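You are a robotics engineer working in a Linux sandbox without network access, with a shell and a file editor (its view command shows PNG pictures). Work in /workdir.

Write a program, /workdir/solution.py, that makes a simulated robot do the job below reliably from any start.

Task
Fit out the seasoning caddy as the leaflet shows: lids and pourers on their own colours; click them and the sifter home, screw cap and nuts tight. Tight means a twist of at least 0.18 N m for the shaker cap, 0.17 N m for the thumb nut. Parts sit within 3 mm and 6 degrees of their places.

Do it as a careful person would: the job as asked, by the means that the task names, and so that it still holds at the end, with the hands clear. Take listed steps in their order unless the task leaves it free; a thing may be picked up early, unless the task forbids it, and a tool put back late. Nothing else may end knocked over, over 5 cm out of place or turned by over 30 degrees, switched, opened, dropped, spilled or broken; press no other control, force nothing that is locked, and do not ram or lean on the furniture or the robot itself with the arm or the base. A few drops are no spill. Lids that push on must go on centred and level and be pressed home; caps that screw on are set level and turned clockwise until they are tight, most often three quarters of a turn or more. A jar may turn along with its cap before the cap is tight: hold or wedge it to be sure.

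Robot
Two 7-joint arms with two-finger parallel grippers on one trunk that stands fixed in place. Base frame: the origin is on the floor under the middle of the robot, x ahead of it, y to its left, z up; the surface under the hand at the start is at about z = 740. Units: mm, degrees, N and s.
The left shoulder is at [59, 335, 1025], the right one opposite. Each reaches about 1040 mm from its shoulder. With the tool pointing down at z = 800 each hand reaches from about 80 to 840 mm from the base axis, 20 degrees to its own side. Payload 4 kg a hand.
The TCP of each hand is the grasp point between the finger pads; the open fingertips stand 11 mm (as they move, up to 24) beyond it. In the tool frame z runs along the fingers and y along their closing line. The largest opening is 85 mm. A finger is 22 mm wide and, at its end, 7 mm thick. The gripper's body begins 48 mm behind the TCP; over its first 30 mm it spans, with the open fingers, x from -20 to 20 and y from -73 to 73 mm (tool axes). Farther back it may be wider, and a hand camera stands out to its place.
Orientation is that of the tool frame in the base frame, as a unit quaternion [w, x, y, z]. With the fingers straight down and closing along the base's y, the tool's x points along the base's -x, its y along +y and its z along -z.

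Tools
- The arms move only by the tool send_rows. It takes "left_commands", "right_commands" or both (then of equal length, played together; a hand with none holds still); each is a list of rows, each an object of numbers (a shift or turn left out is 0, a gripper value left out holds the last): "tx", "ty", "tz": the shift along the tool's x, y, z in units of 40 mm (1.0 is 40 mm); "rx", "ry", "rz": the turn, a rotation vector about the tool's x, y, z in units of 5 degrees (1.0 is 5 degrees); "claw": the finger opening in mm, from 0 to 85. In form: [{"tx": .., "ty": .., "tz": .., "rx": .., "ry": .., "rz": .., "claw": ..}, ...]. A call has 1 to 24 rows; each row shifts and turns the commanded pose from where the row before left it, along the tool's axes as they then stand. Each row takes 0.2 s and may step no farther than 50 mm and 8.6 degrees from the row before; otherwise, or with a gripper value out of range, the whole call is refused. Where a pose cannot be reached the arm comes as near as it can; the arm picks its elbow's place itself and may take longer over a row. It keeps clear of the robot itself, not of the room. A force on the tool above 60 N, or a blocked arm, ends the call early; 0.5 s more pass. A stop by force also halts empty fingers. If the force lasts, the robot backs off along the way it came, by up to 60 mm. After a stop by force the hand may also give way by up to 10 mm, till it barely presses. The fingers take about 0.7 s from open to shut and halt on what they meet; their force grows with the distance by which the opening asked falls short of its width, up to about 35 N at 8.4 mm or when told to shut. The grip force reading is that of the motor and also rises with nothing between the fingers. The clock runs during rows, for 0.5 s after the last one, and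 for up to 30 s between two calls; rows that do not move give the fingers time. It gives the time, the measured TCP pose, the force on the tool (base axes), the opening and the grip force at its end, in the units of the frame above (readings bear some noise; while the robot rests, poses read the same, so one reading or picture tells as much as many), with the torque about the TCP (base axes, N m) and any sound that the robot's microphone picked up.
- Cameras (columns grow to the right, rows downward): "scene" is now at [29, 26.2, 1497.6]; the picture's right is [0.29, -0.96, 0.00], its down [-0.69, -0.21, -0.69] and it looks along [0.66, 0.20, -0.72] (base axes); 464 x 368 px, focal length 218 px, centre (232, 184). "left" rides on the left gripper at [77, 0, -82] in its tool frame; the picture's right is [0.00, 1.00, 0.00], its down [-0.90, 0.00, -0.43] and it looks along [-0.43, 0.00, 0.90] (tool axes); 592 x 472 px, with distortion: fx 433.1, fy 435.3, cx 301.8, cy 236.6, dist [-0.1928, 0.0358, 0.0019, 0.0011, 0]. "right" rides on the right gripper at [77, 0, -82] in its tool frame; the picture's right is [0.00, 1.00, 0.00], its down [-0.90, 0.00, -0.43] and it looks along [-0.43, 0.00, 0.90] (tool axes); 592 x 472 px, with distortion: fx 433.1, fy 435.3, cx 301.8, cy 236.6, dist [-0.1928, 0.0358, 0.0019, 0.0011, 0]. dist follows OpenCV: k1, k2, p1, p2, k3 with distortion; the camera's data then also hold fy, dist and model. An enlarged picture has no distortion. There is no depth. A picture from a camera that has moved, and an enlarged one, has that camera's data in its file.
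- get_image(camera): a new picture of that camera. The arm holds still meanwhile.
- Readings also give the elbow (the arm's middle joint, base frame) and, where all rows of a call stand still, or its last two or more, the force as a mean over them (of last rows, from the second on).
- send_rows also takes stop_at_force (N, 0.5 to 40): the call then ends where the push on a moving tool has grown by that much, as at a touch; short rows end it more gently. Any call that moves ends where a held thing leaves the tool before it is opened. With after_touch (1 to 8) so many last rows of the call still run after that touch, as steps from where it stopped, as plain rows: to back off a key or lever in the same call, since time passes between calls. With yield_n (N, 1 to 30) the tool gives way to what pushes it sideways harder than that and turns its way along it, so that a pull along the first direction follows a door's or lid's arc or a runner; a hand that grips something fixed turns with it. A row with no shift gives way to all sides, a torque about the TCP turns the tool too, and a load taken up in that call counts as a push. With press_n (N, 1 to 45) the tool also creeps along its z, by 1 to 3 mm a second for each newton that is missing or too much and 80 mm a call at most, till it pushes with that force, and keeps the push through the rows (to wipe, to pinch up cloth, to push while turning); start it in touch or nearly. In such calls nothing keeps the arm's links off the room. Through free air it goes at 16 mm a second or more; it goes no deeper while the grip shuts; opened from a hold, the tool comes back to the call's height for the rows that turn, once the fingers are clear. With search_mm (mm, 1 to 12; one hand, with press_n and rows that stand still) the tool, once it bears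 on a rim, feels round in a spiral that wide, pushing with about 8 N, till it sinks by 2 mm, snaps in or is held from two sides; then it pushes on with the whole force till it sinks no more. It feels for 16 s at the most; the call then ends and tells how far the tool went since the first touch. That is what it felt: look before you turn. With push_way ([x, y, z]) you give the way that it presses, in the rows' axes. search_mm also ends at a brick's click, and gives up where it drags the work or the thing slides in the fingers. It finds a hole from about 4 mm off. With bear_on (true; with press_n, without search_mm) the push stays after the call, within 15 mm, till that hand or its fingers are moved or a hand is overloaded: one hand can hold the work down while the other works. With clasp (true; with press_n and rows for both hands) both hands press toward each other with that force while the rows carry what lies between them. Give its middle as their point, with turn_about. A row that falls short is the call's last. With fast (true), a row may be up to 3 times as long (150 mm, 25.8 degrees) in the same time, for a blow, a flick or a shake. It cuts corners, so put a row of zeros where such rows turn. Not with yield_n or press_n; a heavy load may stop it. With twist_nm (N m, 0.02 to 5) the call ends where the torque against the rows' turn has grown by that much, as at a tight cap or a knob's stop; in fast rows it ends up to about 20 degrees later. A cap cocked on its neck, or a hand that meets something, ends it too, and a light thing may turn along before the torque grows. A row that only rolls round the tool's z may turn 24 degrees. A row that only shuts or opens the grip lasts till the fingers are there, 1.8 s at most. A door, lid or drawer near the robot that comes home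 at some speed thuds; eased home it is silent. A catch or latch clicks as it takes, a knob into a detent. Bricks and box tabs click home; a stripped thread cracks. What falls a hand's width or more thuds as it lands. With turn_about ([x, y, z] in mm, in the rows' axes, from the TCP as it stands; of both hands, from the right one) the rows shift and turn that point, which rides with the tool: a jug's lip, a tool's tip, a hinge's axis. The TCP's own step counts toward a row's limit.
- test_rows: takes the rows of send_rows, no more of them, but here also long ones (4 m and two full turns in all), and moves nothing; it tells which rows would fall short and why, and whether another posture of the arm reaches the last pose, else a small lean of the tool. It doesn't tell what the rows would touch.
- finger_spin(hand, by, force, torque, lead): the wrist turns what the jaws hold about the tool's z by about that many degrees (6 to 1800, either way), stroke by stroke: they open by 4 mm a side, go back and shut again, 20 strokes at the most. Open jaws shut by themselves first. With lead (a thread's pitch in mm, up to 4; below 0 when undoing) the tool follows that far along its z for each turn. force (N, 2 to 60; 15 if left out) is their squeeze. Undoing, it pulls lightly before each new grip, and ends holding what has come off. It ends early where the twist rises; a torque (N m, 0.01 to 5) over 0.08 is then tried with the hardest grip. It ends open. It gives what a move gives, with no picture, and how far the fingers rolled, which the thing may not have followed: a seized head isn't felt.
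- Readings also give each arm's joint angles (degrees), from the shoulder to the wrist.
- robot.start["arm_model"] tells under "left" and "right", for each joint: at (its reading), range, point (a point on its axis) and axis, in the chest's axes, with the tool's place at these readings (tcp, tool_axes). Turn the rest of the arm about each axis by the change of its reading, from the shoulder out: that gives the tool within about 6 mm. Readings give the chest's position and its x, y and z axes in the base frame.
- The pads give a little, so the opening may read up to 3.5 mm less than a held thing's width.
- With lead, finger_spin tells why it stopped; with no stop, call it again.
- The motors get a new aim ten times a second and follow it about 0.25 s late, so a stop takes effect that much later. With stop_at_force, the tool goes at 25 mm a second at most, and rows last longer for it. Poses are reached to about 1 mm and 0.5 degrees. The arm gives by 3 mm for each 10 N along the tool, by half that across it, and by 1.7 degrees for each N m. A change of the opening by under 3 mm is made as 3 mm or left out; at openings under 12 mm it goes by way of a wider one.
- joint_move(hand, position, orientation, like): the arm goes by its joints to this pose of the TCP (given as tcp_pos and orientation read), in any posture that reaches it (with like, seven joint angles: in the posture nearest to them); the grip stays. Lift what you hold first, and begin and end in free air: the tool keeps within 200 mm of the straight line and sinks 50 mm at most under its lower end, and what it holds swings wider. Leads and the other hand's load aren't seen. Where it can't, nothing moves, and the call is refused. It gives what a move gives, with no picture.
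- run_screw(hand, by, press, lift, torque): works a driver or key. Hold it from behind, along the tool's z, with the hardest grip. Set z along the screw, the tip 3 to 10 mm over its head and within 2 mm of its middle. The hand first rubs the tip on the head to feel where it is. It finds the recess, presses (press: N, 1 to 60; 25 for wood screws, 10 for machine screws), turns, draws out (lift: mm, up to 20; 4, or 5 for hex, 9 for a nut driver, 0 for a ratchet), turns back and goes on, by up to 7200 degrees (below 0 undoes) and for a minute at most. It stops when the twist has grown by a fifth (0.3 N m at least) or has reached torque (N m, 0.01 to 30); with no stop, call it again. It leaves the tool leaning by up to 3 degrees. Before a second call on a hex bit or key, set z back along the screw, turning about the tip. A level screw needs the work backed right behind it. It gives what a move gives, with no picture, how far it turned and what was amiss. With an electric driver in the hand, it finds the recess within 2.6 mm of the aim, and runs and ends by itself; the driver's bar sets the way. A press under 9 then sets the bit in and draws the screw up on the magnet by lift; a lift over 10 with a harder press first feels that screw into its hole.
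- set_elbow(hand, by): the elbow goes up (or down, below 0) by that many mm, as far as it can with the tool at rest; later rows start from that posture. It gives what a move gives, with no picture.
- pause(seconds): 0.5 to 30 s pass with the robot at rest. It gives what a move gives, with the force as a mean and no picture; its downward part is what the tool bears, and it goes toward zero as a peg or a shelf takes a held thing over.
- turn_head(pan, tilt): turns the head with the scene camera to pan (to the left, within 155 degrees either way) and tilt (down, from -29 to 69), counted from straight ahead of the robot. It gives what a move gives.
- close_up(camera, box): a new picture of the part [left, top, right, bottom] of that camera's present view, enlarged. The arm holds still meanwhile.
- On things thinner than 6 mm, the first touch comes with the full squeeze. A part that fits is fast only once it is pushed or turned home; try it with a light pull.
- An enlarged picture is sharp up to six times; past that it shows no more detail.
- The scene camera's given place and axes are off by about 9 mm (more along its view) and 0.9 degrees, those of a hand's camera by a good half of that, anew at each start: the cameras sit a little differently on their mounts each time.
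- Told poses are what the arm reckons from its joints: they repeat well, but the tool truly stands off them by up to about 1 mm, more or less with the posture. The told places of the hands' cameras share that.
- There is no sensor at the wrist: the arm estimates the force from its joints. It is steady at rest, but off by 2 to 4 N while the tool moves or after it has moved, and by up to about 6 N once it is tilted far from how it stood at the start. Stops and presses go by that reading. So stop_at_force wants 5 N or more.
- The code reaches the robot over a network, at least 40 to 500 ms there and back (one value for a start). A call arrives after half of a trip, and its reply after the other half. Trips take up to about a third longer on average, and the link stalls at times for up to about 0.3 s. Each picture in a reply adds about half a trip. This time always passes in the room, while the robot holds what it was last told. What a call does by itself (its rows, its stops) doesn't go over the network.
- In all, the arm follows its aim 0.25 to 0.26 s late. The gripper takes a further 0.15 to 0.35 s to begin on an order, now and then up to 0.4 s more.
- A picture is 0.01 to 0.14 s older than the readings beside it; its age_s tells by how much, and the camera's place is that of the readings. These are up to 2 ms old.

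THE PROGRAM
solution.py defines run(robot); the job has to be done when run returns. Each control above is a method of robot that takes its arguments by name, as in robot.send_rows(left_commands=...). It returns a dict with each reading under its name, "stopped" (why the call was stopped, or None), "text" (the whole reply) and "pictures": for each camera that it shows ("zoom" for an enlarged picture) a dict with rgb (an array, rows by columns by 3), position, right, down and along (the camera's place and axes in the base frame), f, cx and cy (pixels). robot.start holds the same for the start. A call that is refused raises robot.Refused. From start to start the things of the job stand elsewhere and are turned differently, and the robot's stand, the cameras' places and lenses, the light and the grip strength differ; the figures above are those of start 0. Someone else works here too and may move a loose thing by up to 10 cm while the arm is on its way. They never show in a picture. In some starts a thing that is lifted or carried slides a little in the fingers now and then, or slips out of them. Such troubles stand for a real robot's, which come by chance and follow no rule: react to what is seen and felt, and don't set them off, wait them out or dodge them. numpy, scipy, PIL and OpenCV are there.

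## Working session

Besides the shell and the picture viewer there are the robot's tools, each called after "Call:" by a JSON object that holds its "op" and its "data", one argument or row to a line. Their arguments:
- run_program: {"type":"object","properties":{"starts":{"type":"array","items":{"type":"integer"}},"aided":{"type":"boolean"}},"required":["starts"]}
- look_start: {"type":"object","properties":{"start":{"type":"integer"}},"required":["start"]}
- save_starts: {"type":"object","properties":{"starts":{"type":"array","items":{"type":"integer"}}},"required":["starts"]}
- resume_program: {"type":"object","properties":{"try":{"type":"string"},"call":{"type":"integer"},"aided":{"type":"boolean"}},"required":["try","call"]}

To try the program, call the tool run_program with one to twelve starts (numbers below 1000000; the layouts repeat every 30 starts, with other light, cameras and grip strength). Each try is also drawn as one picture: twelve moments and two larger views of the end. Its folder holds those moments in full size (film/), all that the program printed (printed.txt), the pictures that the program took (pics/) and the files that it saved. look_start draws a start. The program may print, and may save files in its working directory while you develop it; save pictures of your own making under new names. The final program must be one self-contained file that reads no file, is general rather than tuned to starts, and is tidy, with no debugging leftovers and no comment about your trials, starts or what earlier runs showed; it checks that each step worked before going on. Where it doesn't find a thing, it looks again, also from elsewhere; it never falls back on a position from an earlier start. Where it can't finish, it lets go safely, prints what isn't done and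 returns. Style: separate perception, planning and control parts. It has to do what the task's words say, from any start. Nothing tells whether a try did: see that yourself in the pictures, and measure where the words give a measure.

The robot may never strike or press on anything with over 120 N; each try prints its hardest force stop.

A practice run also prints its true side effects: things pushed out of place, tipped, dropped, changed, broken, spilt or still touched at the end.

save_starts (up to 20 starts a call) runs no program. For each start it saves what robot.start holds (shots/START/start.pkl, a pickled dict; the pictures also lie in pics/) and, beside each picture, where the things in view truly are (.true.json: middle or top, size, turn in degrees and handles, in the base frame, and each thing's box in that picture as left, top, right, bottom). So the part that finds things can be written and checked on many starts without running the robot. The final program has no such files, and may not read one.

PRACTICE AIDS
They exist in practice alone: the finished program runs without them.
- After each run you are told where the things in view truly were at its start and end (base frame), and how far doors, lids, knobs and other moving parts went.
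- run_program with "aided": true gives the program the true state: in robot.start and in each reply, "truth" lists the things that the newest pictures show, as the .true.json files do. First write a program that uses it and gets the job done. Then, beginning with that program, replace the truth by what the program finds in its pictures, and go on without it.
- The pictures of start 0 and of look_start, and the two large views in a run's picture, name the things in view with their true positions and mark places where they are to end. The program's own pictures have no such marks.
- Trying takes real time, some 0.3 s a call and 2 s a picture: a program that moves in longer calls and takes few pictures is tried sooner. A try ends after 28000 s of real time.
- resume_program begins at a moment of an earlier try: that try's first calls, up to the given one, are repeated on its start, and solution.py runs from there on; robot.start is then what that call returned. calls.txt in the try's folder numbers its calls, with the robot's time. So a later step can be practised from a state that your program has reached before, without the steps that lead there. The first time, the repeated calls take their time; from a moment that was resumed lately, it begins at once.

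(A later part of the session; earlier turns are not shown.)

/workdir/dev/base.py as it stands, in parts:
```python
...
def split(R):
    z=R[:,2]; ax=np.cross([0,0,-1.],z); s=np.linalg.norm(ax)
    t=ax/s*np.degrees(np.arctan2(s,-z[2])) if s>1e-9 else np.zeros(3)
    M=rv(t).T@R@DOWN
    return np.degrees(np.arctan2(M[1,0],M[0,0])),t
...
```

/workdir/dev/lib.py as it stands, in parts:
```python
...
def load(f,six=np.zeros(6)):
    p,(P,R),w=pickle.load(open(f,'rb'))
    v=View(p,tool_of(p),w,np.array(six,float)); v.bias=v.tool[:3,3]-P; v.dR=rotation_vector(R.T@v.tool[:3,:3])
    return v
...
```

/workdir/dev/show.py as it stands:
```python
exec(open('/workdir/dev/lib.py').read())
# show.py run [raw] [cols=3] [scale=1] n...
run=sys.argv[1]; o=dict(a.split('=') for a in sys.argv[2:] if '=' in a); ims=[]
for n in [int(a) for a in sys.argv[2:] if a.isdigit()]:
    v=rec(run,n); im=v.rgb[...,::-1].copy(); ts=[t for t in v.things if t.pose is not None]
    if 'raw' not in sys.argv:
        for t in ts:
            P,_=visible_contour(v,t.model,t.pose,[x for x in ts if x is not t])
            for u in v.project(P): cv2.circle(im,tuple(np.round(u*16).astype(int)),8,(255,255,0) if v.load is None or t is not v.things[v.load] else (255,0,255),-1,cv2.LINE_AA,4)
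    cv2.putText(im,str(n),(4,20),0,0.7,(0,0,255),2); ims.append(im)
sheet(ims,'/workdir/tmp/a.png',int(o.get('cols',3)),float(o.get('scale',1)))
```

```bash
cd /workdir && for s in 30 31 32 33 34 39; do grep -B2 -A1 UNFOLD runs/039_start$s/log.txt | grep -v "^--" | sed "s/^\[\([0-9]*\) p\([0-9]*\) [0-9]*s\]/$s: \1 p\2/; s/  */ /g; s/approached as far as the arm can//" | cut -c1-200; done | head -60
```

```text
30: 864 p150 posture right 59 [ 27 68 -66 119 -28 -81 61] -27 -51
30: 864 p150 side view [ 0.44 -0.15 -1.31] 0.85
30: 866 p150 UNFOLD [ -64.8 54.3 -112. 108. -122.1 -91.4 118.1]
30: 869 p150 handle support 0.73
31: 975 p170 posture right 67 [ 32 75 -71 103 -32 -88 68] -36 -37
31: 975 p170 side view [ 0.21 1.38 -0.62] 0.82
31: 977 p170 UNFOLD [ -61.2 60.3 -117.2 108.3 -118.3 -98.8 112.9]
31: 980 p170 handle support 0.74
32: 629 p104 posture right 71 [ 31 78 -74 102 -30 -90 72] -37 -37
32: 629 p104 side view [ 0.43 -0.95 -0.95] 0.79
32: 631 p104 UNFOLD [ -61.6 59.6 -116.9 108.6 -118.4 -98.1 113.1]
32: 634 p104 handle support 0.66
32: 641 p107 posture right 72 [ 31 79 -75 102 -30 -90 72] -38 -37
32: 641 p107 side view [ 0.88 -0.85 -0.73] 0.79
32: 643 p107 UNFOLD [ -60.6 60. -117.1 107.8 -118.1 -99.1 113.2]
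32: 646 p107 handle support 0.69
33: 635 p103 posture right 43 [ 47 62 -49 99 -49 -82 51] -45 -30
33: 635 p103 side view [0.53 1.54 0.17] 0.86
33: 637 p103 UNFOLD [ -68.5 48.1 -106.6 108. -126.7 -83.7 123.8]
33: 640 p103 handle support 0.73
34: 135 p35 pick long divider left 6 [495.73 11.81 786.44 118.45 0. -0. ]
34: 138 p35 <send_rows> None | left hand out of reach, : row 13 (row 13: joint 1 at its end (1 is at the shoulder); short by 30.0 mm and 5.0 degrees)
34: 138 p35 UNFOLD [175. -68.6 90.7 87.3 69.3 90.3 -25.5]
34: 139 p35 <send_rows> None | left hand out of reach, : row 4 (row 4: joint 1 at its end (1 is at the shoulder); short by 11.0 mm and 0.0 degrees)
34: 1066 p202 hunt pink lid [540.81 191.09 760. ] 5 0.07 [566.11 208.41 783.57] 154.21 [([577.0, 278.0, 817.0], -56.0, 0), ([237.0, 200.0, 13.0], 39.0, 0), ([582.0, -30.0, 753.0], -83.0, 0)]
34: 1068 p202 <send_rows> None | left hand out of reach, : row 1 (row 1: the arm would meet the robot's body; short by 13.0 mm and 5.0 degrees)
34: 1068 p202 UNFOLD [100.7 66.4 82.4 101.1 -17.3 53.2 -74.2]
34: 1069 p202 <send_rows> None | left hand out of reach, : row 1 (row 1: the arm would meet the robot's body; short by 20.0 mm and 0.0 degrees)
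34: 1366 p278 posture right 34 [ 49 58 -40 97 -52 -74 47] -45 -29
34: 1366 p278 side view [ 2.02 0.53 -0.35] 0.76
34: 1368 p278 UNFOLD [ -72.4 38.5 -98.7 108.1 -134.3 -73.7 133. ]
34: 1371 p278 handle support 0.62
34: 1378 p281 posture right 67 [ 37 76 -71 97 -36 -94 67] -45 -29
34: 1378 p281 side view [ 2.7 -0.07 -0.56] 0.76
34: 1380 p281 UNFOLD [ -61.4 59.6 -116.8 107.7 -118.8 -98.6 113.7]
34: 1383 p281 handle support 0.61
39: 1095 p214 posture right 45 [ 49 66 -50 88 -53 -85 55] -52 -17
39: 1095 p214 side view [ 0.53 -0.25 -0.3 ] 0.86
39: 1097 p214 UNFOLD [ -65.4 53.7 -111.9 108.4 -122.3 -90.7 118.3]
39: 1100 p214 handle support 0.72
39: 1185 p237 posture left 53 [ 88 64 63 84 -1 53 -89] 90 61
39: 1185 p237 hunt thumb nut [618.03 96.06 760. ] 5 0.14 [621.75 226.92 791.02] 44.57 []
39: 1186 p237 UNFOLD [-42.9 46.8 43.5 105.3 112.2 -93.8 -21.8]
39: 1191 p238 posture left 0 [-70 40 2 104 -52 70 145] -63 58
39: 1247 p254 posture left 61 [ 91 67 70 84 -10 53 -82] 90 60
39: 1247 p254 hunt thumb nut [617.42 97.3 760. ] 5 0.12 [633.75 220.84 824.76] 126.35 []
39: 1248 p254 UNFOLD [-47.3 44.4 35.4 104.9 114.9 -88.5 -24.4]
39: 1253 p255 posture left -1 [-70 40 0 104 -52 70 145] -63 58
```

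```bash
cd /workdir && for s in 30 31 34 35 36 37 38 39; do grep "INJECT\|\] hunt\|\] rescue\|TROUBLE\|taken over" runs/039_start$s/log.txt | grep -v injected | awk -v s=$s 'BEGIN{n=0} /INJECT/{n=0} {n++; if (n<7) print s": "$0}' | sed "s/\[\([0-9]*\) p\([0-9]*\) [0-9]*s\]/p\2/; s/  */ /g; s/\.[0-9][0-9]* / /g" | cut -c1-140; done > tmp/rec.txt; wc -l tmp/rec.txt; grep -c INJECT tmp/rec.txt; grep "INJECT" tmp/rec.txt | cut -c1-70 | paste - - | cut -c1-150
```

```text
169 tmp/rec.txt
45
30: p47 INJECT shaker 8 20 [789 -46 786.54]	30: p86 INJECT pink pot 10 17 [485 78 800 ]
30: p99 INJECT yellow pot 11 14 [572 74 843.73]	30: p118 INJECT pink lid 11 22 [520 -18 777.38]
30: p131 INJECT yellow lid 3 9 [560 25 807.98]	30: p153 INJECT thumb nut 4 9 [520 456 840.41]
31: p17 INJECT long divider 4 17 [663 397 848.99]	31: p44 INJECT black cruet 20 30 [728 285 880.64]
31: p65 INJECT shaker 16 19 [676 79 829.14]	31: p82 INJECT black pourer 12 21 [490 342 787 ]
31: p105 INJECT cap 10 16 [696 285 861.28]	31: p147 INJECT pink lid 14 24 [515 74 825.18]
31: p173 INJECT thumb nut 8 11 [538 387 879.36]	34: p26 INJECT long divider 3 14 [521 385 814 ]
34: p43 INJECT short divider 2 12 [552 442 793.52]	34: p60 INJECT short divider 12 20 [482 260 814.37]
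34: p116 INJECT pink pot 9 20 [513 45 799 ]	34: p146 INJECT blue lid 8 23 [507 16 786.73]
34: p159 INJECT pink lid 22 23 [540 191 874.81]	35: p17 INJECT long divider 9 15 [500 279 800 ]
35: p42 INJECT short divider 16 19 [552 225 849.25]	35: p59 INJECT black cruet 1 20 [ 765 -154 768.03]
36: p43 INJECT shaker 3 15 [802 -86 788.08]	36: p75 INJECT sifter 5 16 [491 -17 770.51]
36: p99 INJECT pink pot 13 23 [499 58 765 ]	36: p112 INJECT yellow pot 12 14 [575. 87 847.42]
36: p140 INJECT handle 2 9 [732 201 855.55]	37: p29 INJECT short divider 21 22 [590 158 869.78]
37: p63 INJECT shaker 6 18 [ 782 -102 775 ]	37: p76 INJECT black pourer 7 20 [483 251 766.83]
37: p91 INJECT green pourer 7 17 [483 147 776.83]	37: p124 INJECT blue pot 8 28 [ 529 -116 778.51]
37: p137 INJECT pink pot 9 19 [512 62 796.79]	37: p154 INJECT yellow pot 8 12 [611 39 837.02]
37: p169 INJECT blue lid 11 22 [499 100 796.72]	37: p223 INJECT handle 1 9 [767 223 830.03]
38: p31 INJECT short divider 6 17 [649 408 833 ]	39: p17 INJECT long divider 15 16 [621 189 869.53]
39: p34 INJECT short divider 13 15 [619 258 856.57]	39: p102 INJECT green pourer 17 21 [693 128 861.64]
39: p117 INJECT sifter 9 17 [527 -28 799.34]	39: p147 INJECT blue pot 12 33 [ 543 -161 776 ]
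39: p164 INJECT yellow pot 9 15 [633 16 851.32]	39: p185 INJECT yellow lid 6 10 [513 55 837.97]
39: p270 INJECT thumb nut 1 26 [601 616 773.67]	
```

```bash
cd /workdir && grep "^37\|^38\|^36" tmp/rec.txt | cut -c1-150 | sed -n 1,75p
```

```text
36: p43 INJECT shaker 3 15 [802 -86 788.08]
36: p50 hunt shaker [791 -18 760. ] 5 0 [801 -59 767. ] 90 [([792.0, -20.0, 767.0], -166.0, 90)]
36: p50 rescue shaker 14 [ 539 -243 766.94] 0 False
36: p52 rescue shaker 14 [484 394 740. ] 1 False
36: p69 hunt green pourer [462 17 760. ] 5 0 [461 18 740. ] 0 [([642.0, 279.0, 843.0], -40.0, 0), ([463.0, 19.0, 755.0], -107.0, 0)]
36: p75 INJECT sifter 5 16 [491 -17 770.51]
36: p82 hunt sifter [495 -21 760. ] 5 0 [488 -21 740. ] 0 []
36: p99 INJECT pink pot 13 23 [499 58 765 ]
36: p106 hunt pink pot [499 58 760. ] 5 0 [499 59 740. ] 0 [([500.0, 60.0, 772.0], -95.0, 0)]
36: p112 INJECT yellow pot 12 14 [575. 87 847.42]
36: p119 hunt yellow pot [579 31 760. ] 5 0 [575 49 764.35] 64 [([579.0, 21.0, 778.0], -81.0, 64)]
36: p119 rescue yellow pot 14 [ 484 -220 740. ] 1 False
36: p140 INJECT handle 2 9 [732 201 855.55]
36: p148 hunt handle [830 208 760. ] 5 0 [723 211 754. ] 90 [([786.0, 212.0, 752.0], -91.0, 92)]
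36: p148 rescue handle 14 [645 -0 754. ] 0 False
36: p155 hunt handle [832 209 760. ] 5 0 [724 212 754. ] 90 [([786.0, 212.0, 752.0], -91.0, 92)]
36: p155 rescue handle 14 [604 -11 754. ] 0 False
36: p162 hunt handle [832 209 760. ] 5 0 [724 212 754. ] 90 [([786.0, 212.0, 752.0], -91.0, 92)]
37: p29 INJECT short divider 21 22 [590 158 869.78]
37: p36 hunt short divider [503 160 760. ] 5 0 [506 161 761 ] 18 [([618.0, 234.0, 767.0], -4.0, 0), ([499.0, 163.0, 784.0], -4.0, 20)]
37: p36 rescue short divider 14 [723 620 740. ] 1 False
37: p40 TROUBLE the left hand was stopped in row 4 (left hand): the held thing left the tool
37: p47 hunt short divider [725 619 760. ] 5 0 [724 620 740. ] 0 [([618.0, 234.0, 767.0], -4.0, 0), ([723.0, 620.0, 761.0], -176.0, 0)]
37: p63 INJECT shaker 6 18 [ 782 -102 775 ]
37: p70 hunt shaker [ 784 -103 760. ] 5 0 [ 784 -102 740. ] 0 [([785.0, -102.0, 780.0], -109.0, 0)]
37: p76 INJECT black pourer 7 20 [483 251 766.83]
37: p83 hunt black pourer [494 269 760. ] 5 0 [487 257 752 ] 90 [([495.0, 271.0, 753.0], -31.0, 90), ([469.0, -20.0, 755.0], -69.0, 0)]
37: p83 rescue black pourer 14 [723 620 740. ] 1 False
37: p91 INJECT green pourer 7 17 [483 147 776.83]
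37: p98 hunt green pourer [468 130 760. ] 5 0 [476 141 752 ] 90 [([658.0, 263.0, 843.0], -151.0, 0), ([466.0, 131.0, 753.0], -44.0, 90)]
37: p98 rescue green pourer 14 [483 350 740. ] 1 False
37: p115 hunt cap [573 615 760. ] 5 0 [572 615 740. ] 0 []
37: p124 INJECT blue pot 8 28 [ 529 -116 778.51]
37: p131 hunt blue pot [ 512 -122 760. ] 5 0 [ 514 -122 740. ] 0 [([515.0, -121.0, 772.0], -93.0, 0)]
37: p137 INJECT pink pot 9 19 [512 62 796.79]
37: p144 hunt pink pot [559 14 760. ] 5 0 [525 14 768. ] 90 [([557.0, 17.0, 767.0], -88.0, 90)]
37: p144 rescue pink pot 14 [508 1 768. ] 0 False
37: p146 rescue pink pot 14 [ 483 -264 740. ] 1 False
37: p154 INJECT yellow pot 8 12 [611 39 837.02]
37: p161 hunt yellow pot [572 -62 760. ] 5 0 [830 -41 768. ] 90 [([826.0, -8.0, 768.0], -173.0, 90)]
37: p161 rescue yellow pot 14 [483 -84 740. ] 1 False
37: p169 INJECT blue lid 11 22 [499 100 796.72]
37: p176 hunt blue lid [500 94 760. ] 5 0 [500 94 740. ] 0 [([501.0, 95.0, 753.0], -67.0, 0), ([577.0, -227.0, 753.0], -73.0, 0), ([576.0, -
37: p188 TROUBLE the yellow lid did not go down
37: p192 TROUBLE the yellow lid did not go down
37: p200 hunt yellow lid [641 -81 760. ] 5 0 [642 -81 740. ] 0 [([589.0, 271.0, 817.0], -53.0, 0), ([587.0, 200.0, 818.0], -43.0, 0), ([643.
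37: p203 TROUBLE the yellow lid did not go down
37: p223 INJECT handle 1 9 [767 223 830.03]
37: p231 hunt handle [873 -90 760. ] 5 0 [773 -12 824.55] 112 [([818.0, 229.0, 752.0], -88.0, 92)]
37: p236 hunt handle [767 223 760. ] 5 0 [583 251 778. ] 103 [([818.0, 229.0, 752.0], -88.0, 92)]
37: p243 hunt handle [537 459 760. ] 5 0 [647 440 769.43] 98 [([818.0, 229.0, 752.0], -88.0, 92)]
37: p248 hunt handle [624 471 760. ] 5 0 [629 593 791.29] 108 [([818.0, 229.0, 752.0], -88.0, 92)]
37: p260 hunt handle [557 532 760. ] 5 0 [643 445 799.25] 113 [([818.0, 229.0, 752.0], -88.0, 92)]
38: p31 INJECT short divider 6 17 [649 408 833 ]
38: p38 hunt short divider [641 376 760. ] 5 0 [650 395 743. ] 90 [([569.0, 243.0, 767.0], -7.0, 0), ([642.0, 375.0, 745.0], -26.0, 91)]
38: p38 rescue handle 14 [735 219 740. ] 1 False
38: p40 rescue short divider 14 [ 495 -260 740. ] 1 True
38: p42 taken over 5 [ 2 0 -1.6] [-0 0 -1.8]
38: p42 rescue short divider 14 [ 495 -260 740. ] 1 False
```

```bash
cd /workdir && grep -v posture runs/039_start37/log.txt | grep " p16[0-6] " | cut -c1-170 | sed 's/  */ /g' | head -30; python3 dev/show.py 039_start37 cols=3 scale=0.8 157 158 159 160 161 164
```

```text
[842 p161 1458s] hunt yellow pot [572.96 -62.73 760. ] 5 0.56 [830.77 -41.41 768. ] 90.00 [([826.0, -8.0, 768.0], -173.0, 90)]
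[845 p161 1470s] <test_rows> None | every row is in reach
[845 p161 1470s] rescue yellow pot 14 [483.16 -84.5 740. ] 1.00 False
[845 p161 1470s] pick yellow pot left 56 [818.02 14.29 783.06 94.8 -27.87 -18.09]
[848 p162 1478s] refresh yellow pot [0.87 1.22 0. ] -1.62 0.58
[851 p162 1483s] grip 56.10 32.0
[852 p163 1483s] refresh yellow pot [-0.38 -1.67 0. ] -0.53 0.55
[852 p163 1483s] held [ 0.73 -0.53 0.85]
[858 p163 1495s] down [-0.03 0.53 -1.92] [0.1 1.8 3.3]
[861 p163 1499s] pick yellow pot left 56 [483.16 -84.5 805. 115.32 0. -0. ]
[864 p164 1505s] refresh yellow pot [-0.79 -0.75 0. ] 0.00 0.45
[864 p164 1505s] found yellow pot 0.34 [482.36 -85.24 740. ] 0.00
[867 p164 1511s] grip 55.20 32.8
[868 p165 1511s] refresh yellow pot [0.15 0.6 0. ] 0.00 0.41
[868 p165 1511s] held [-0.09 -0.3 -0.1 ]
[872 p166 1516s] refresh tray [0.26 0.72 0. ] 0.02 0.75
[874 p166 1519s] miss [-0.12 -0.12 -0.8 ] [ 0.01 0.12 -0.06]
[876 p166 1524s] down [ 0.54 -0.23 0.1 ] [0.7 0.5 6.6]
```

View /workdir/tmp/a.png

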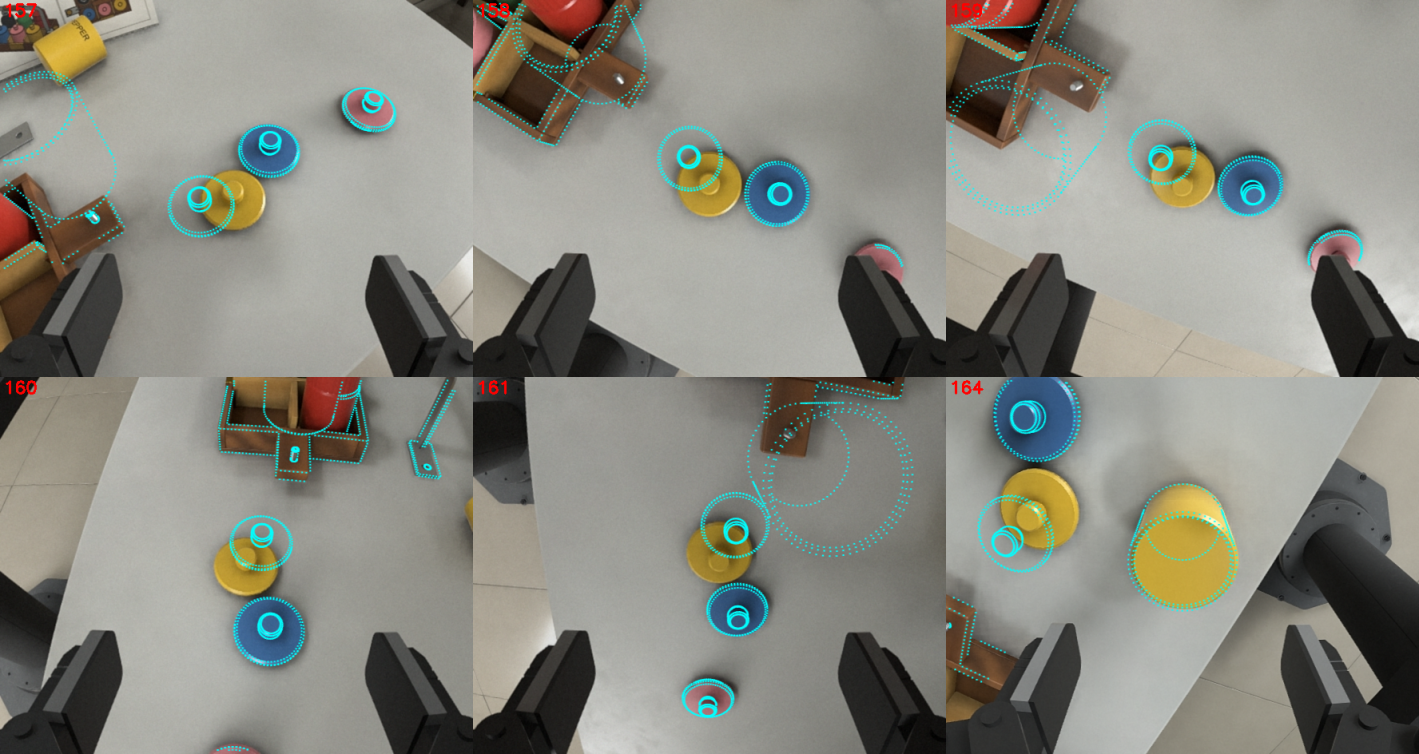

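```bash
cd /workdir && grep -v posture runs/039_start36/log.txt | grep " p14[0-9] \| p15[0-6] " | cut -c1-190 | sed 's/  */ /g' | head -30; echo; grep -v posture runs/039_start38/log.txt | grep " p3[1-9] \| p4[0-6] " | cut -c1-190 | sed 's/  */ /g' | head -44; python3 dev/show.py 039_start36 cols=3 scale=0.8 142 144 145 147 148 149
```

```text
[797 p140 1415s] refresh handle [0.18 1.8 0. ] 0.04 0.56
[797 p140 1415s] held [-1.58 -0.16 -0.14]
[800 p140 1420s] INJECT handle 2 9 [732.14 201.34 855.55]
[801 p140 1422s] <send_rows> None | heard: thud
[802 p140 1423s] TROUBLE the left hand was stopped (injected): the held thing left the tool
[805 p141 1427s] refresh tray [-0.03 0.15 0. ] -0.02 0.86
[807 p142 1429s] refresh tray [-0.03 0.03 0. ] -0.01 0.86
[807 p142 1429s] refresh black cruet [-0.04 -0.03 0. ] 0.00 0.53
[807 p142 1429s] refresh green cruet [-0.01 -0.01 0. ] 0.00 0.53
[807 p142 1429s] refresh shaker [0.02 0.03 0. ] 0.00 0.68
[807 p142 1429s] refresh blue pot [-0.01 0.04 0. ] 0.00 0.59
[807 p142 1429s] refresh pink pot [0.01 0.02 0. ] 0.00 0.64
[807 p142 1429s] refresh yellow pot [-0. 0.05 0. ] 0.00 0.64
[807 p142 1429s] jars [-0.39 -1.06] [-1.14 -0.76] [ 0.06 -0.26] [-0.31 -0.51] [ 0.17 -0.01] [-0.88 -0.32]
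[810 p143 1432s] refresh tray [-0.14 -0.19 0. ] -0.06 0.86
[825 p148 1450s] hunt handle [830.73 208.72 760. ] 5 0.57 [723.97 211.68 754. ] 90.00 [([786.0, 212.0, 752.0], -91.0, 92)]
[827 p148 1461s] <test_rows> None | every row is in reach
[827 p148 1461s] rescue handle 14 [645.6 -0.09 754. ] 0.00 False
[827 p148 1461s] pick handle left 18 [772.75 99.28 769.94 178.97 -0.54 -30. ]
[830 p149 1467s] refresh handle [-0.59 0.54 0. ] -0.06 0.50
[830 p149 1467s] refresh handle [-0.59 0.54 0. ] -0.06 0.50
[833 p149 1473s] grip 2.80 26.3
[838 p150 1480s] refresh tray [-0.22 -0.42 0. ] 0.03 0.84
[853 p155 1498s] hunt handle [832.52 209.01 760. ] 5 0.57 [724.02 212.02 754. ] 90.00 [([786.0, 212.0, 752.0], -91.0, 92)]
[856 p155 1510s] <test_rows> None | every row is in reach
[856 p155 1510s] rescue handle 14 [604.81 -11.25 754. ] 0.00 False
[856 p155 1510s] pick handle left 18 [776.78 322.6 769.94 178.99 -0.53 -30. ]
[859 p156 1515s] refresh handle [-0.29 0.32 0. ] -0.05 0.55
[859 p156 1515s] refresh handle [-0.29 0.32 0. ] -0.05 0.55
[862 p156 1520s] grip 2.80 27.1

[135 p31 305s] refresh short divider [0.39 0.1 0. ] 0.29 0.70
[135 p31 305s] held [ 0.26 0.02 -0.04]
[138 p31 312s] INJECT short divider 6 17 [649.43 408.8 833.4 ]
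[140 p31 315s] TROUBLE the left hand was stopped (injected): the held thing left the tool
[143 p32 319s] refresh tray [0.25 0.17 0. ] -0.02 0.80
[146 p33 323s] refresh tray [ 0.47 -1.14 0. ] 0.02 0.81
[160 p38 344s] hunt short divider [641.7 376.92 760. ] 5 0.61 [650.11 395.1 743. ] 90.00 [([569.0, 243.0, 767.0], -7.0, 0), ([642.0, 375.0, 745.0], -26.0, 91)]
[163 p38 354s] <test_rows> None | every row is in reach
[163 p38 354s] rescue handle 14 [735.52 219.86 740. ] 1.00 False
[163 p38 354s] pick handle left 22 [733.09 212.9 864.8 278.92 2.33 -14.82]
[166 p39 361s] refresh handle [-1.2 1.58 0. ] -0.03 0.61
[169 p39 366s] grip 21.10 32.3
[170 p40 366s] refresh handle [ 0.48 -1.4 0. ] -0.12 0.56
[170 p40 366s] held [-1.81 0.19 -0.59]
[175 p40 374s] <send_rows> stopped in row 7 (left hand): the force on the tool changed by as much as was asked; the commanded pose now lies on the row's line, as far along as the tool got 
[175 p40 374s] down [0.21 0.62 4.81] [ 2. -0.7 -0.8]
[181 p40 382s] <test_rows> None | every row is in reach
[182 p40 382s] <test_rows> None | every row is in reach
[182 p40 382s] rescue short divider 14 [ 495.52 -260.14 740. ] 1.00 True
[182 p40 382s] pick short divider left 42 [657.34 368.4 763.43 154.55 0. -0. ]
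[185 p41 387s] refresh short divider [-0.87 2.44 0. ] 1.29 0.80
[188 p41 393s] grip 41.90 32.3
[189 p42 393s] refresh short divider [-0.12 -0.01 0. ] 0.05 0.61
[189 p42 393s] held [0.11 0.17 0.1 ]
[197 p42 410s] taken over 5.90 [ 2.1 0.3 -1.6] [-0.2 0.1 -1.8]
[205 p42 426s] down [-0.09 -0.01 -0.97] [-1.3 -0.8 8.3]
[211 p42 434s] <test_rows> None | every row is in reach
[211 p42 434s] rescue short divider 14 [ 495.52 -260.14 740. ] 1.00 False
[211 p42 434s] pick short divider right 6 [ 507.16 -246.4 785.44 -130.27 -0. -0. ]
[214 p43 438s] refresh short divider [-0.16 -0.01 0. ] 0.45 0.82
[217 p43 443s] grip 5.90 31.1
[218 p44 443s] refresh short divider [0.17 0.02 0. ] 0.14 0.79
[218 p44 443s] held [ 0.31 -0.14 -0.31]
[222 p44 450s] down [-0.75 -0.29 0.43] [-1.3 -1.6 7.8]
[228 p44 458s] <test_rows> None | every row is in reach
[228 p44 458s] rescue short divider 14 [ 495.52 -260.14 740. ] 1.00 False
[228 p44 458s] pick short divider right 6 [ 507.16 -246.4 785.44 -130.27 -0. -0. ]
[231 p45 462s] refresh short divider [-0.88 -0.17 0. ] 0.32 0.83
[234 p45 468s] grip 5.90 31.3
[235 p46 468s] refresh short divider [ 0.41 -0.28 0. ] 0.48 0.77
[235 p46 468s] held [ 0.65 -0.17 -0.65]
[239 p46 474s] down [-0.47 -0.58 0.07] [-2.8 1. 9. ]
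[245 p46 483s] <test_rows> None | every row is in reach
[245 p46 483s] rescue short divider 14 [ 495.52 -260.14 740. ] 1.00 False
```

View /workdir/tmp/a.png

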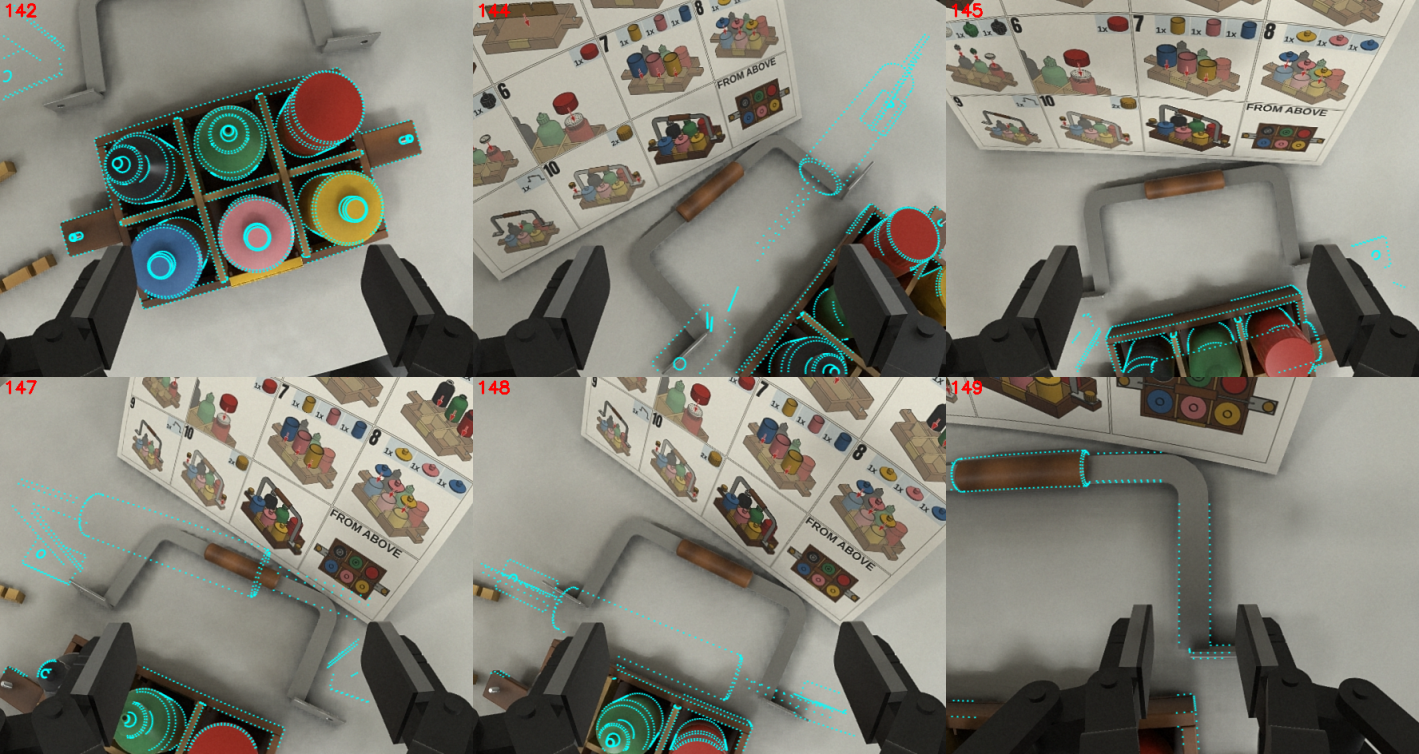

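```bash
cd /workdir && python3 - <<'E'
import glob,json
for d in sorted(glob.glob('shots/*'),key=lambda s:int(s.split('/')[1]))[:20]:
    T={}
    for f in glob.glob(d+'/**/*.true.json',recursive=True):
        j=json.load(open(f)); j=j.get('things',j) if isinstance(j,dict) else j
        for t in j: T[t['name']]=t
    l=T.get('leaflet'); h=T.get('carrying handle')
    print(d[6:], l and {k:v for k,v in l.items() if k not in('name','box')}, h and h['centre'][:2])
E
python3 dev/show.py 039_start37 raw cols=3 scale=0.8 1 8 9 226 232 234
```

```text
0 None [770.0, 208.0]
1 None [793.0, 184.0]
2 None [781.0, 190.0]
3 None [759.0, 220.0]
4 None [730.0, 207.0]
5 None [763.0, 247.0]
6 None [762.0, 183.0]
7 None [779.0, 235.0]
8 None [736.0, 214.0]
9 None [785.0, 207.0]
10 None [791.0, 182.0]
11 None [750.0, 249.0]
12 None [749.0, 181.0]
13 None [746.0, 204.0]
14 None [777.0, 245.0]
15 None [747.0, 233.0]
16 None [747.0, 202.0]
17 None [779.0, 249.0]
18 None [712.0, 190.0]
19 None [765.0, 206.0]
```

View /workdir/tmp/a.png

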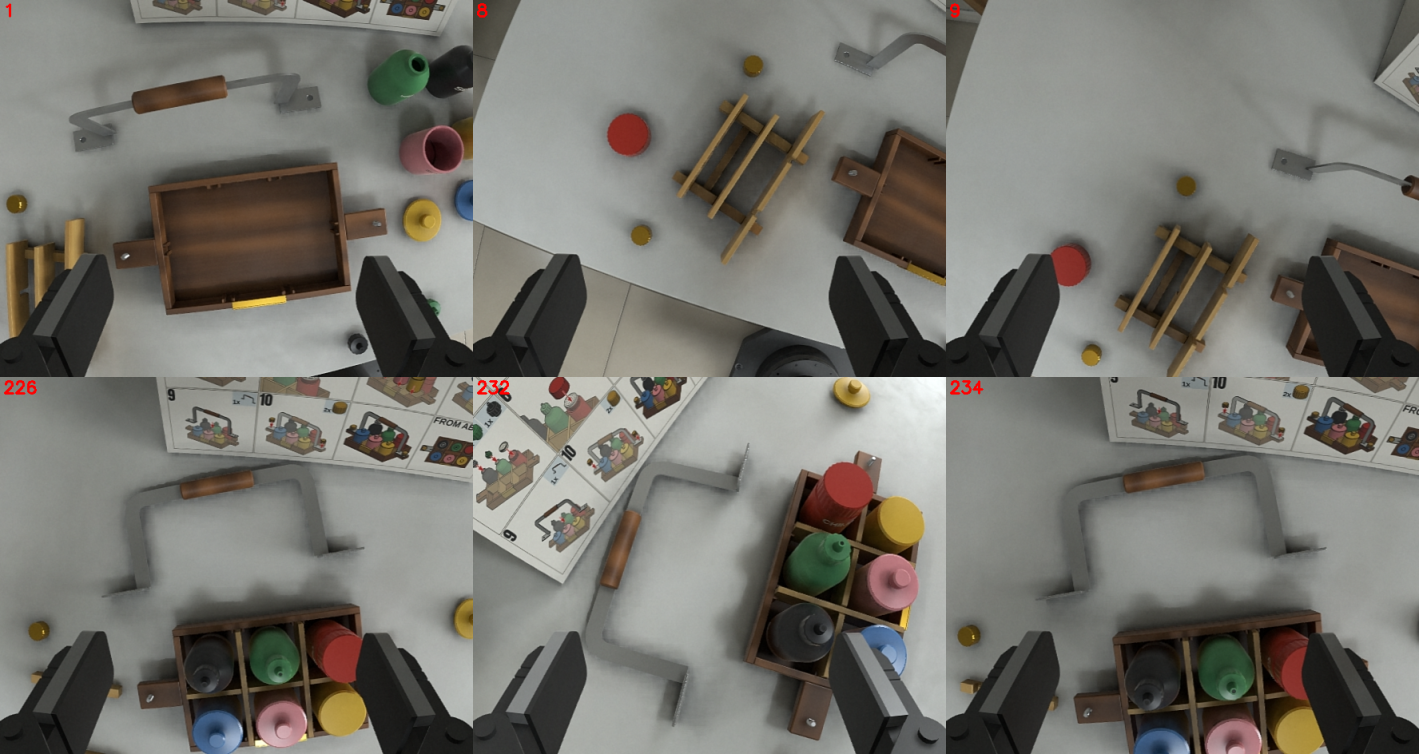

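```bash
cd /workdir && grep -v posture runs/039_start39/log.txt | sed -n '/step 17/,$p' | grep "hunt\|rescue\|TROUBLE\|INJECT\|down\|pick\|=====\|\] nut" | sed 's/  */ /g; s/\[\([0-9]*\) p\([0-9]*\) [0-9]*s\]/p\2/' | cut -c1-170 | head -50;  for s in 30 31; do grep -v posture runs/039_start$s/log.txt | sed -n '/step 17/,$p' | grep "hunt\|rescue" | sed 's/  */ /g; s/\[\([0-9]*\) p\([0-9]*\) [0-9]*s\]/p\2/' | cut -c1-170; done
```

```text
p214 =========== step 17 thumb nut call 1108 real 2676
p215 pick thumb nut left 24.40 [494.67 609.86 771.13 200. 0. -0. ]
p217 TROUBLE the left hand was stopped in row 5 (left hand): the held thing left the tool
p225 hunt thumb nut [481.71 541.45 760. ] 5 0.57 [512.27 244.29 769.01] 49.72 []
p225 rescue thumb nut 14 [498.59 -50.54 752.2 ] 0.00 False
p225 pick thumb nut right 24.40 [ 506.78 245.51 788.01 -192.56 -8.76 -39.31]
p232 hunt thumb nut [526.96 210.43 760. ] 5 0.26 [615.27 190.6 763.99] 115.15 []
p237 hunt thumb nut [618.03 96.06 760. ] 5 0.14 [621.75 226.92 791.02] 44.57 []
p242 hunt thumb nut [482.02 534.21 760. ] 5 0.59 [513.93 244.22 768. ] 49.63 []
p242 rescue thumb nut 14 [497.36 -47.3 752.2 ] 0.00 False
p242 pick thumb nut right 24.40 [510.62 244.98 793.18 -12.83 -5.63 -24.73]
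p249 hunt thumb nut [526.92 210.82 760. ] 5 0.25 [521.38 209.54 777.6 ] 102.38 []
p254 hunt thumb nut [617.42 97.3 760. ] 5 0.12 [633.75 220.84 824.76] 126.35 []
p259 hunt thumb nut [481.65 534.54 760. ] 5 0.60 [481.76 542.28 740. ] 0.00 []
p259 pick thumb nut left 24.40 [481.76 542.28 771.13 193.03 0. 0. ]
p262 down [0.32 0.42 0.14] [0.1 1.4 2.7]
p264 nut [ 32.77 146.14 41.45] 0.61 [ 1.4 -0.6 1. ] [('caddy tray', [598.0, 195.0, 764.0], -103.0, 0)]
p265 nut [ 32.5 145.87 39.33] 0.61 [ 0.1 -2.2 0.8] [('caddy tray', [597.0, 195.0, 764.0], -103.0, 0)]
p266 nut [ 32.67 146.07 37.54] 0.68 [0.9 0.4 1.4] [('caddy tray', [598.0, 195.0, 764.0], -103.0, 0)]
p267 nut [ 32.19 145.7 37.33] 0.60 [ 0.2 -1.5 0.4] [('caddy tray', [597.0, 195.0, 764.0], -103.0, 0)]
p267 =========== step 18 thumb nut call 1361 real 3507
p268 pick thumb nut left 24.40 [602.98 640.84 771.13 190. 0. -0. ]
p270 INJECT thumb nut 1 26 [601.47 616.32 773.67]
p270 TROUBLE the left hand was stopped (injected): the held thing left the tool
p278 hunt thumb nut [602.26 615.82 760. ] 5 0.58 [602.27 615.99 740. ] 0.00 []
p278 pick thumb nut left 24.40 [602.27 615.99 771.13 191.11 0. 0. ]
p281 down [-0.64 -0.01 4.05] [-1.9 -0.8 1.6]
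p281 TROUBLE the thumb nut did not go down
p281 TROUBLE the left hand was stopped in row 10 (left hand): the held thing left the tool
p289 hunt thumb nut [613.37 569.32 760. ] 5 0.59 [613.31 568.99 740. ] 0.00 []
p289 pick thumb nut left 24.40 [613.31 568.99 771.13 185.25 0. -0. ]
p292 down [ 0.44 -0.59 0.01] [-1.7 0.2 2.8]
p294 nut [ -32.28 -146.89 42.58] 0.78 [-0.8 1.2 -0.8] [('caddy tray', [597.0, 195.0, 764.0], -103.0, 0)]
p295 nut [ -32.11 -146.72 40.45] 0.81 [-1.4 -1.1 0.2] [('caddy tray', [597.0, 195.0, 764.0], -103.0, 0)]
p296 nut [ -32.22 -146.68 38.8 ] 0.78 [-2.2 -0.8 -0.4] [('caddy tray', [598.0, 195.0, 764.0], -103.0, 0)]
p297 nut [ -32.25 -146.7 38.35] 0.81 [-0.9 -1.7 -0.6] [('caddy tray', [598.0, 195.0, 764.0], -103.0, 0)]
p298 nut [ -31.79 -146.46 38.19] 0.85 [-0.8 -1.9 -1. ] [('caddy tray', [598.0, 195.0, 764.0], -103.0, 0)]
p298 =========== step 19 None call 1561 real 4154
p161 hunt thumb nut [519.77 456.19 760. ] 5 0.44 [520.27 456.12 740. ] 0.00 []
p181 hunt thumb nut [538.99 387.25 760. ] 5 0.58 [538.97 386.74 740. ] 0.00 []
```

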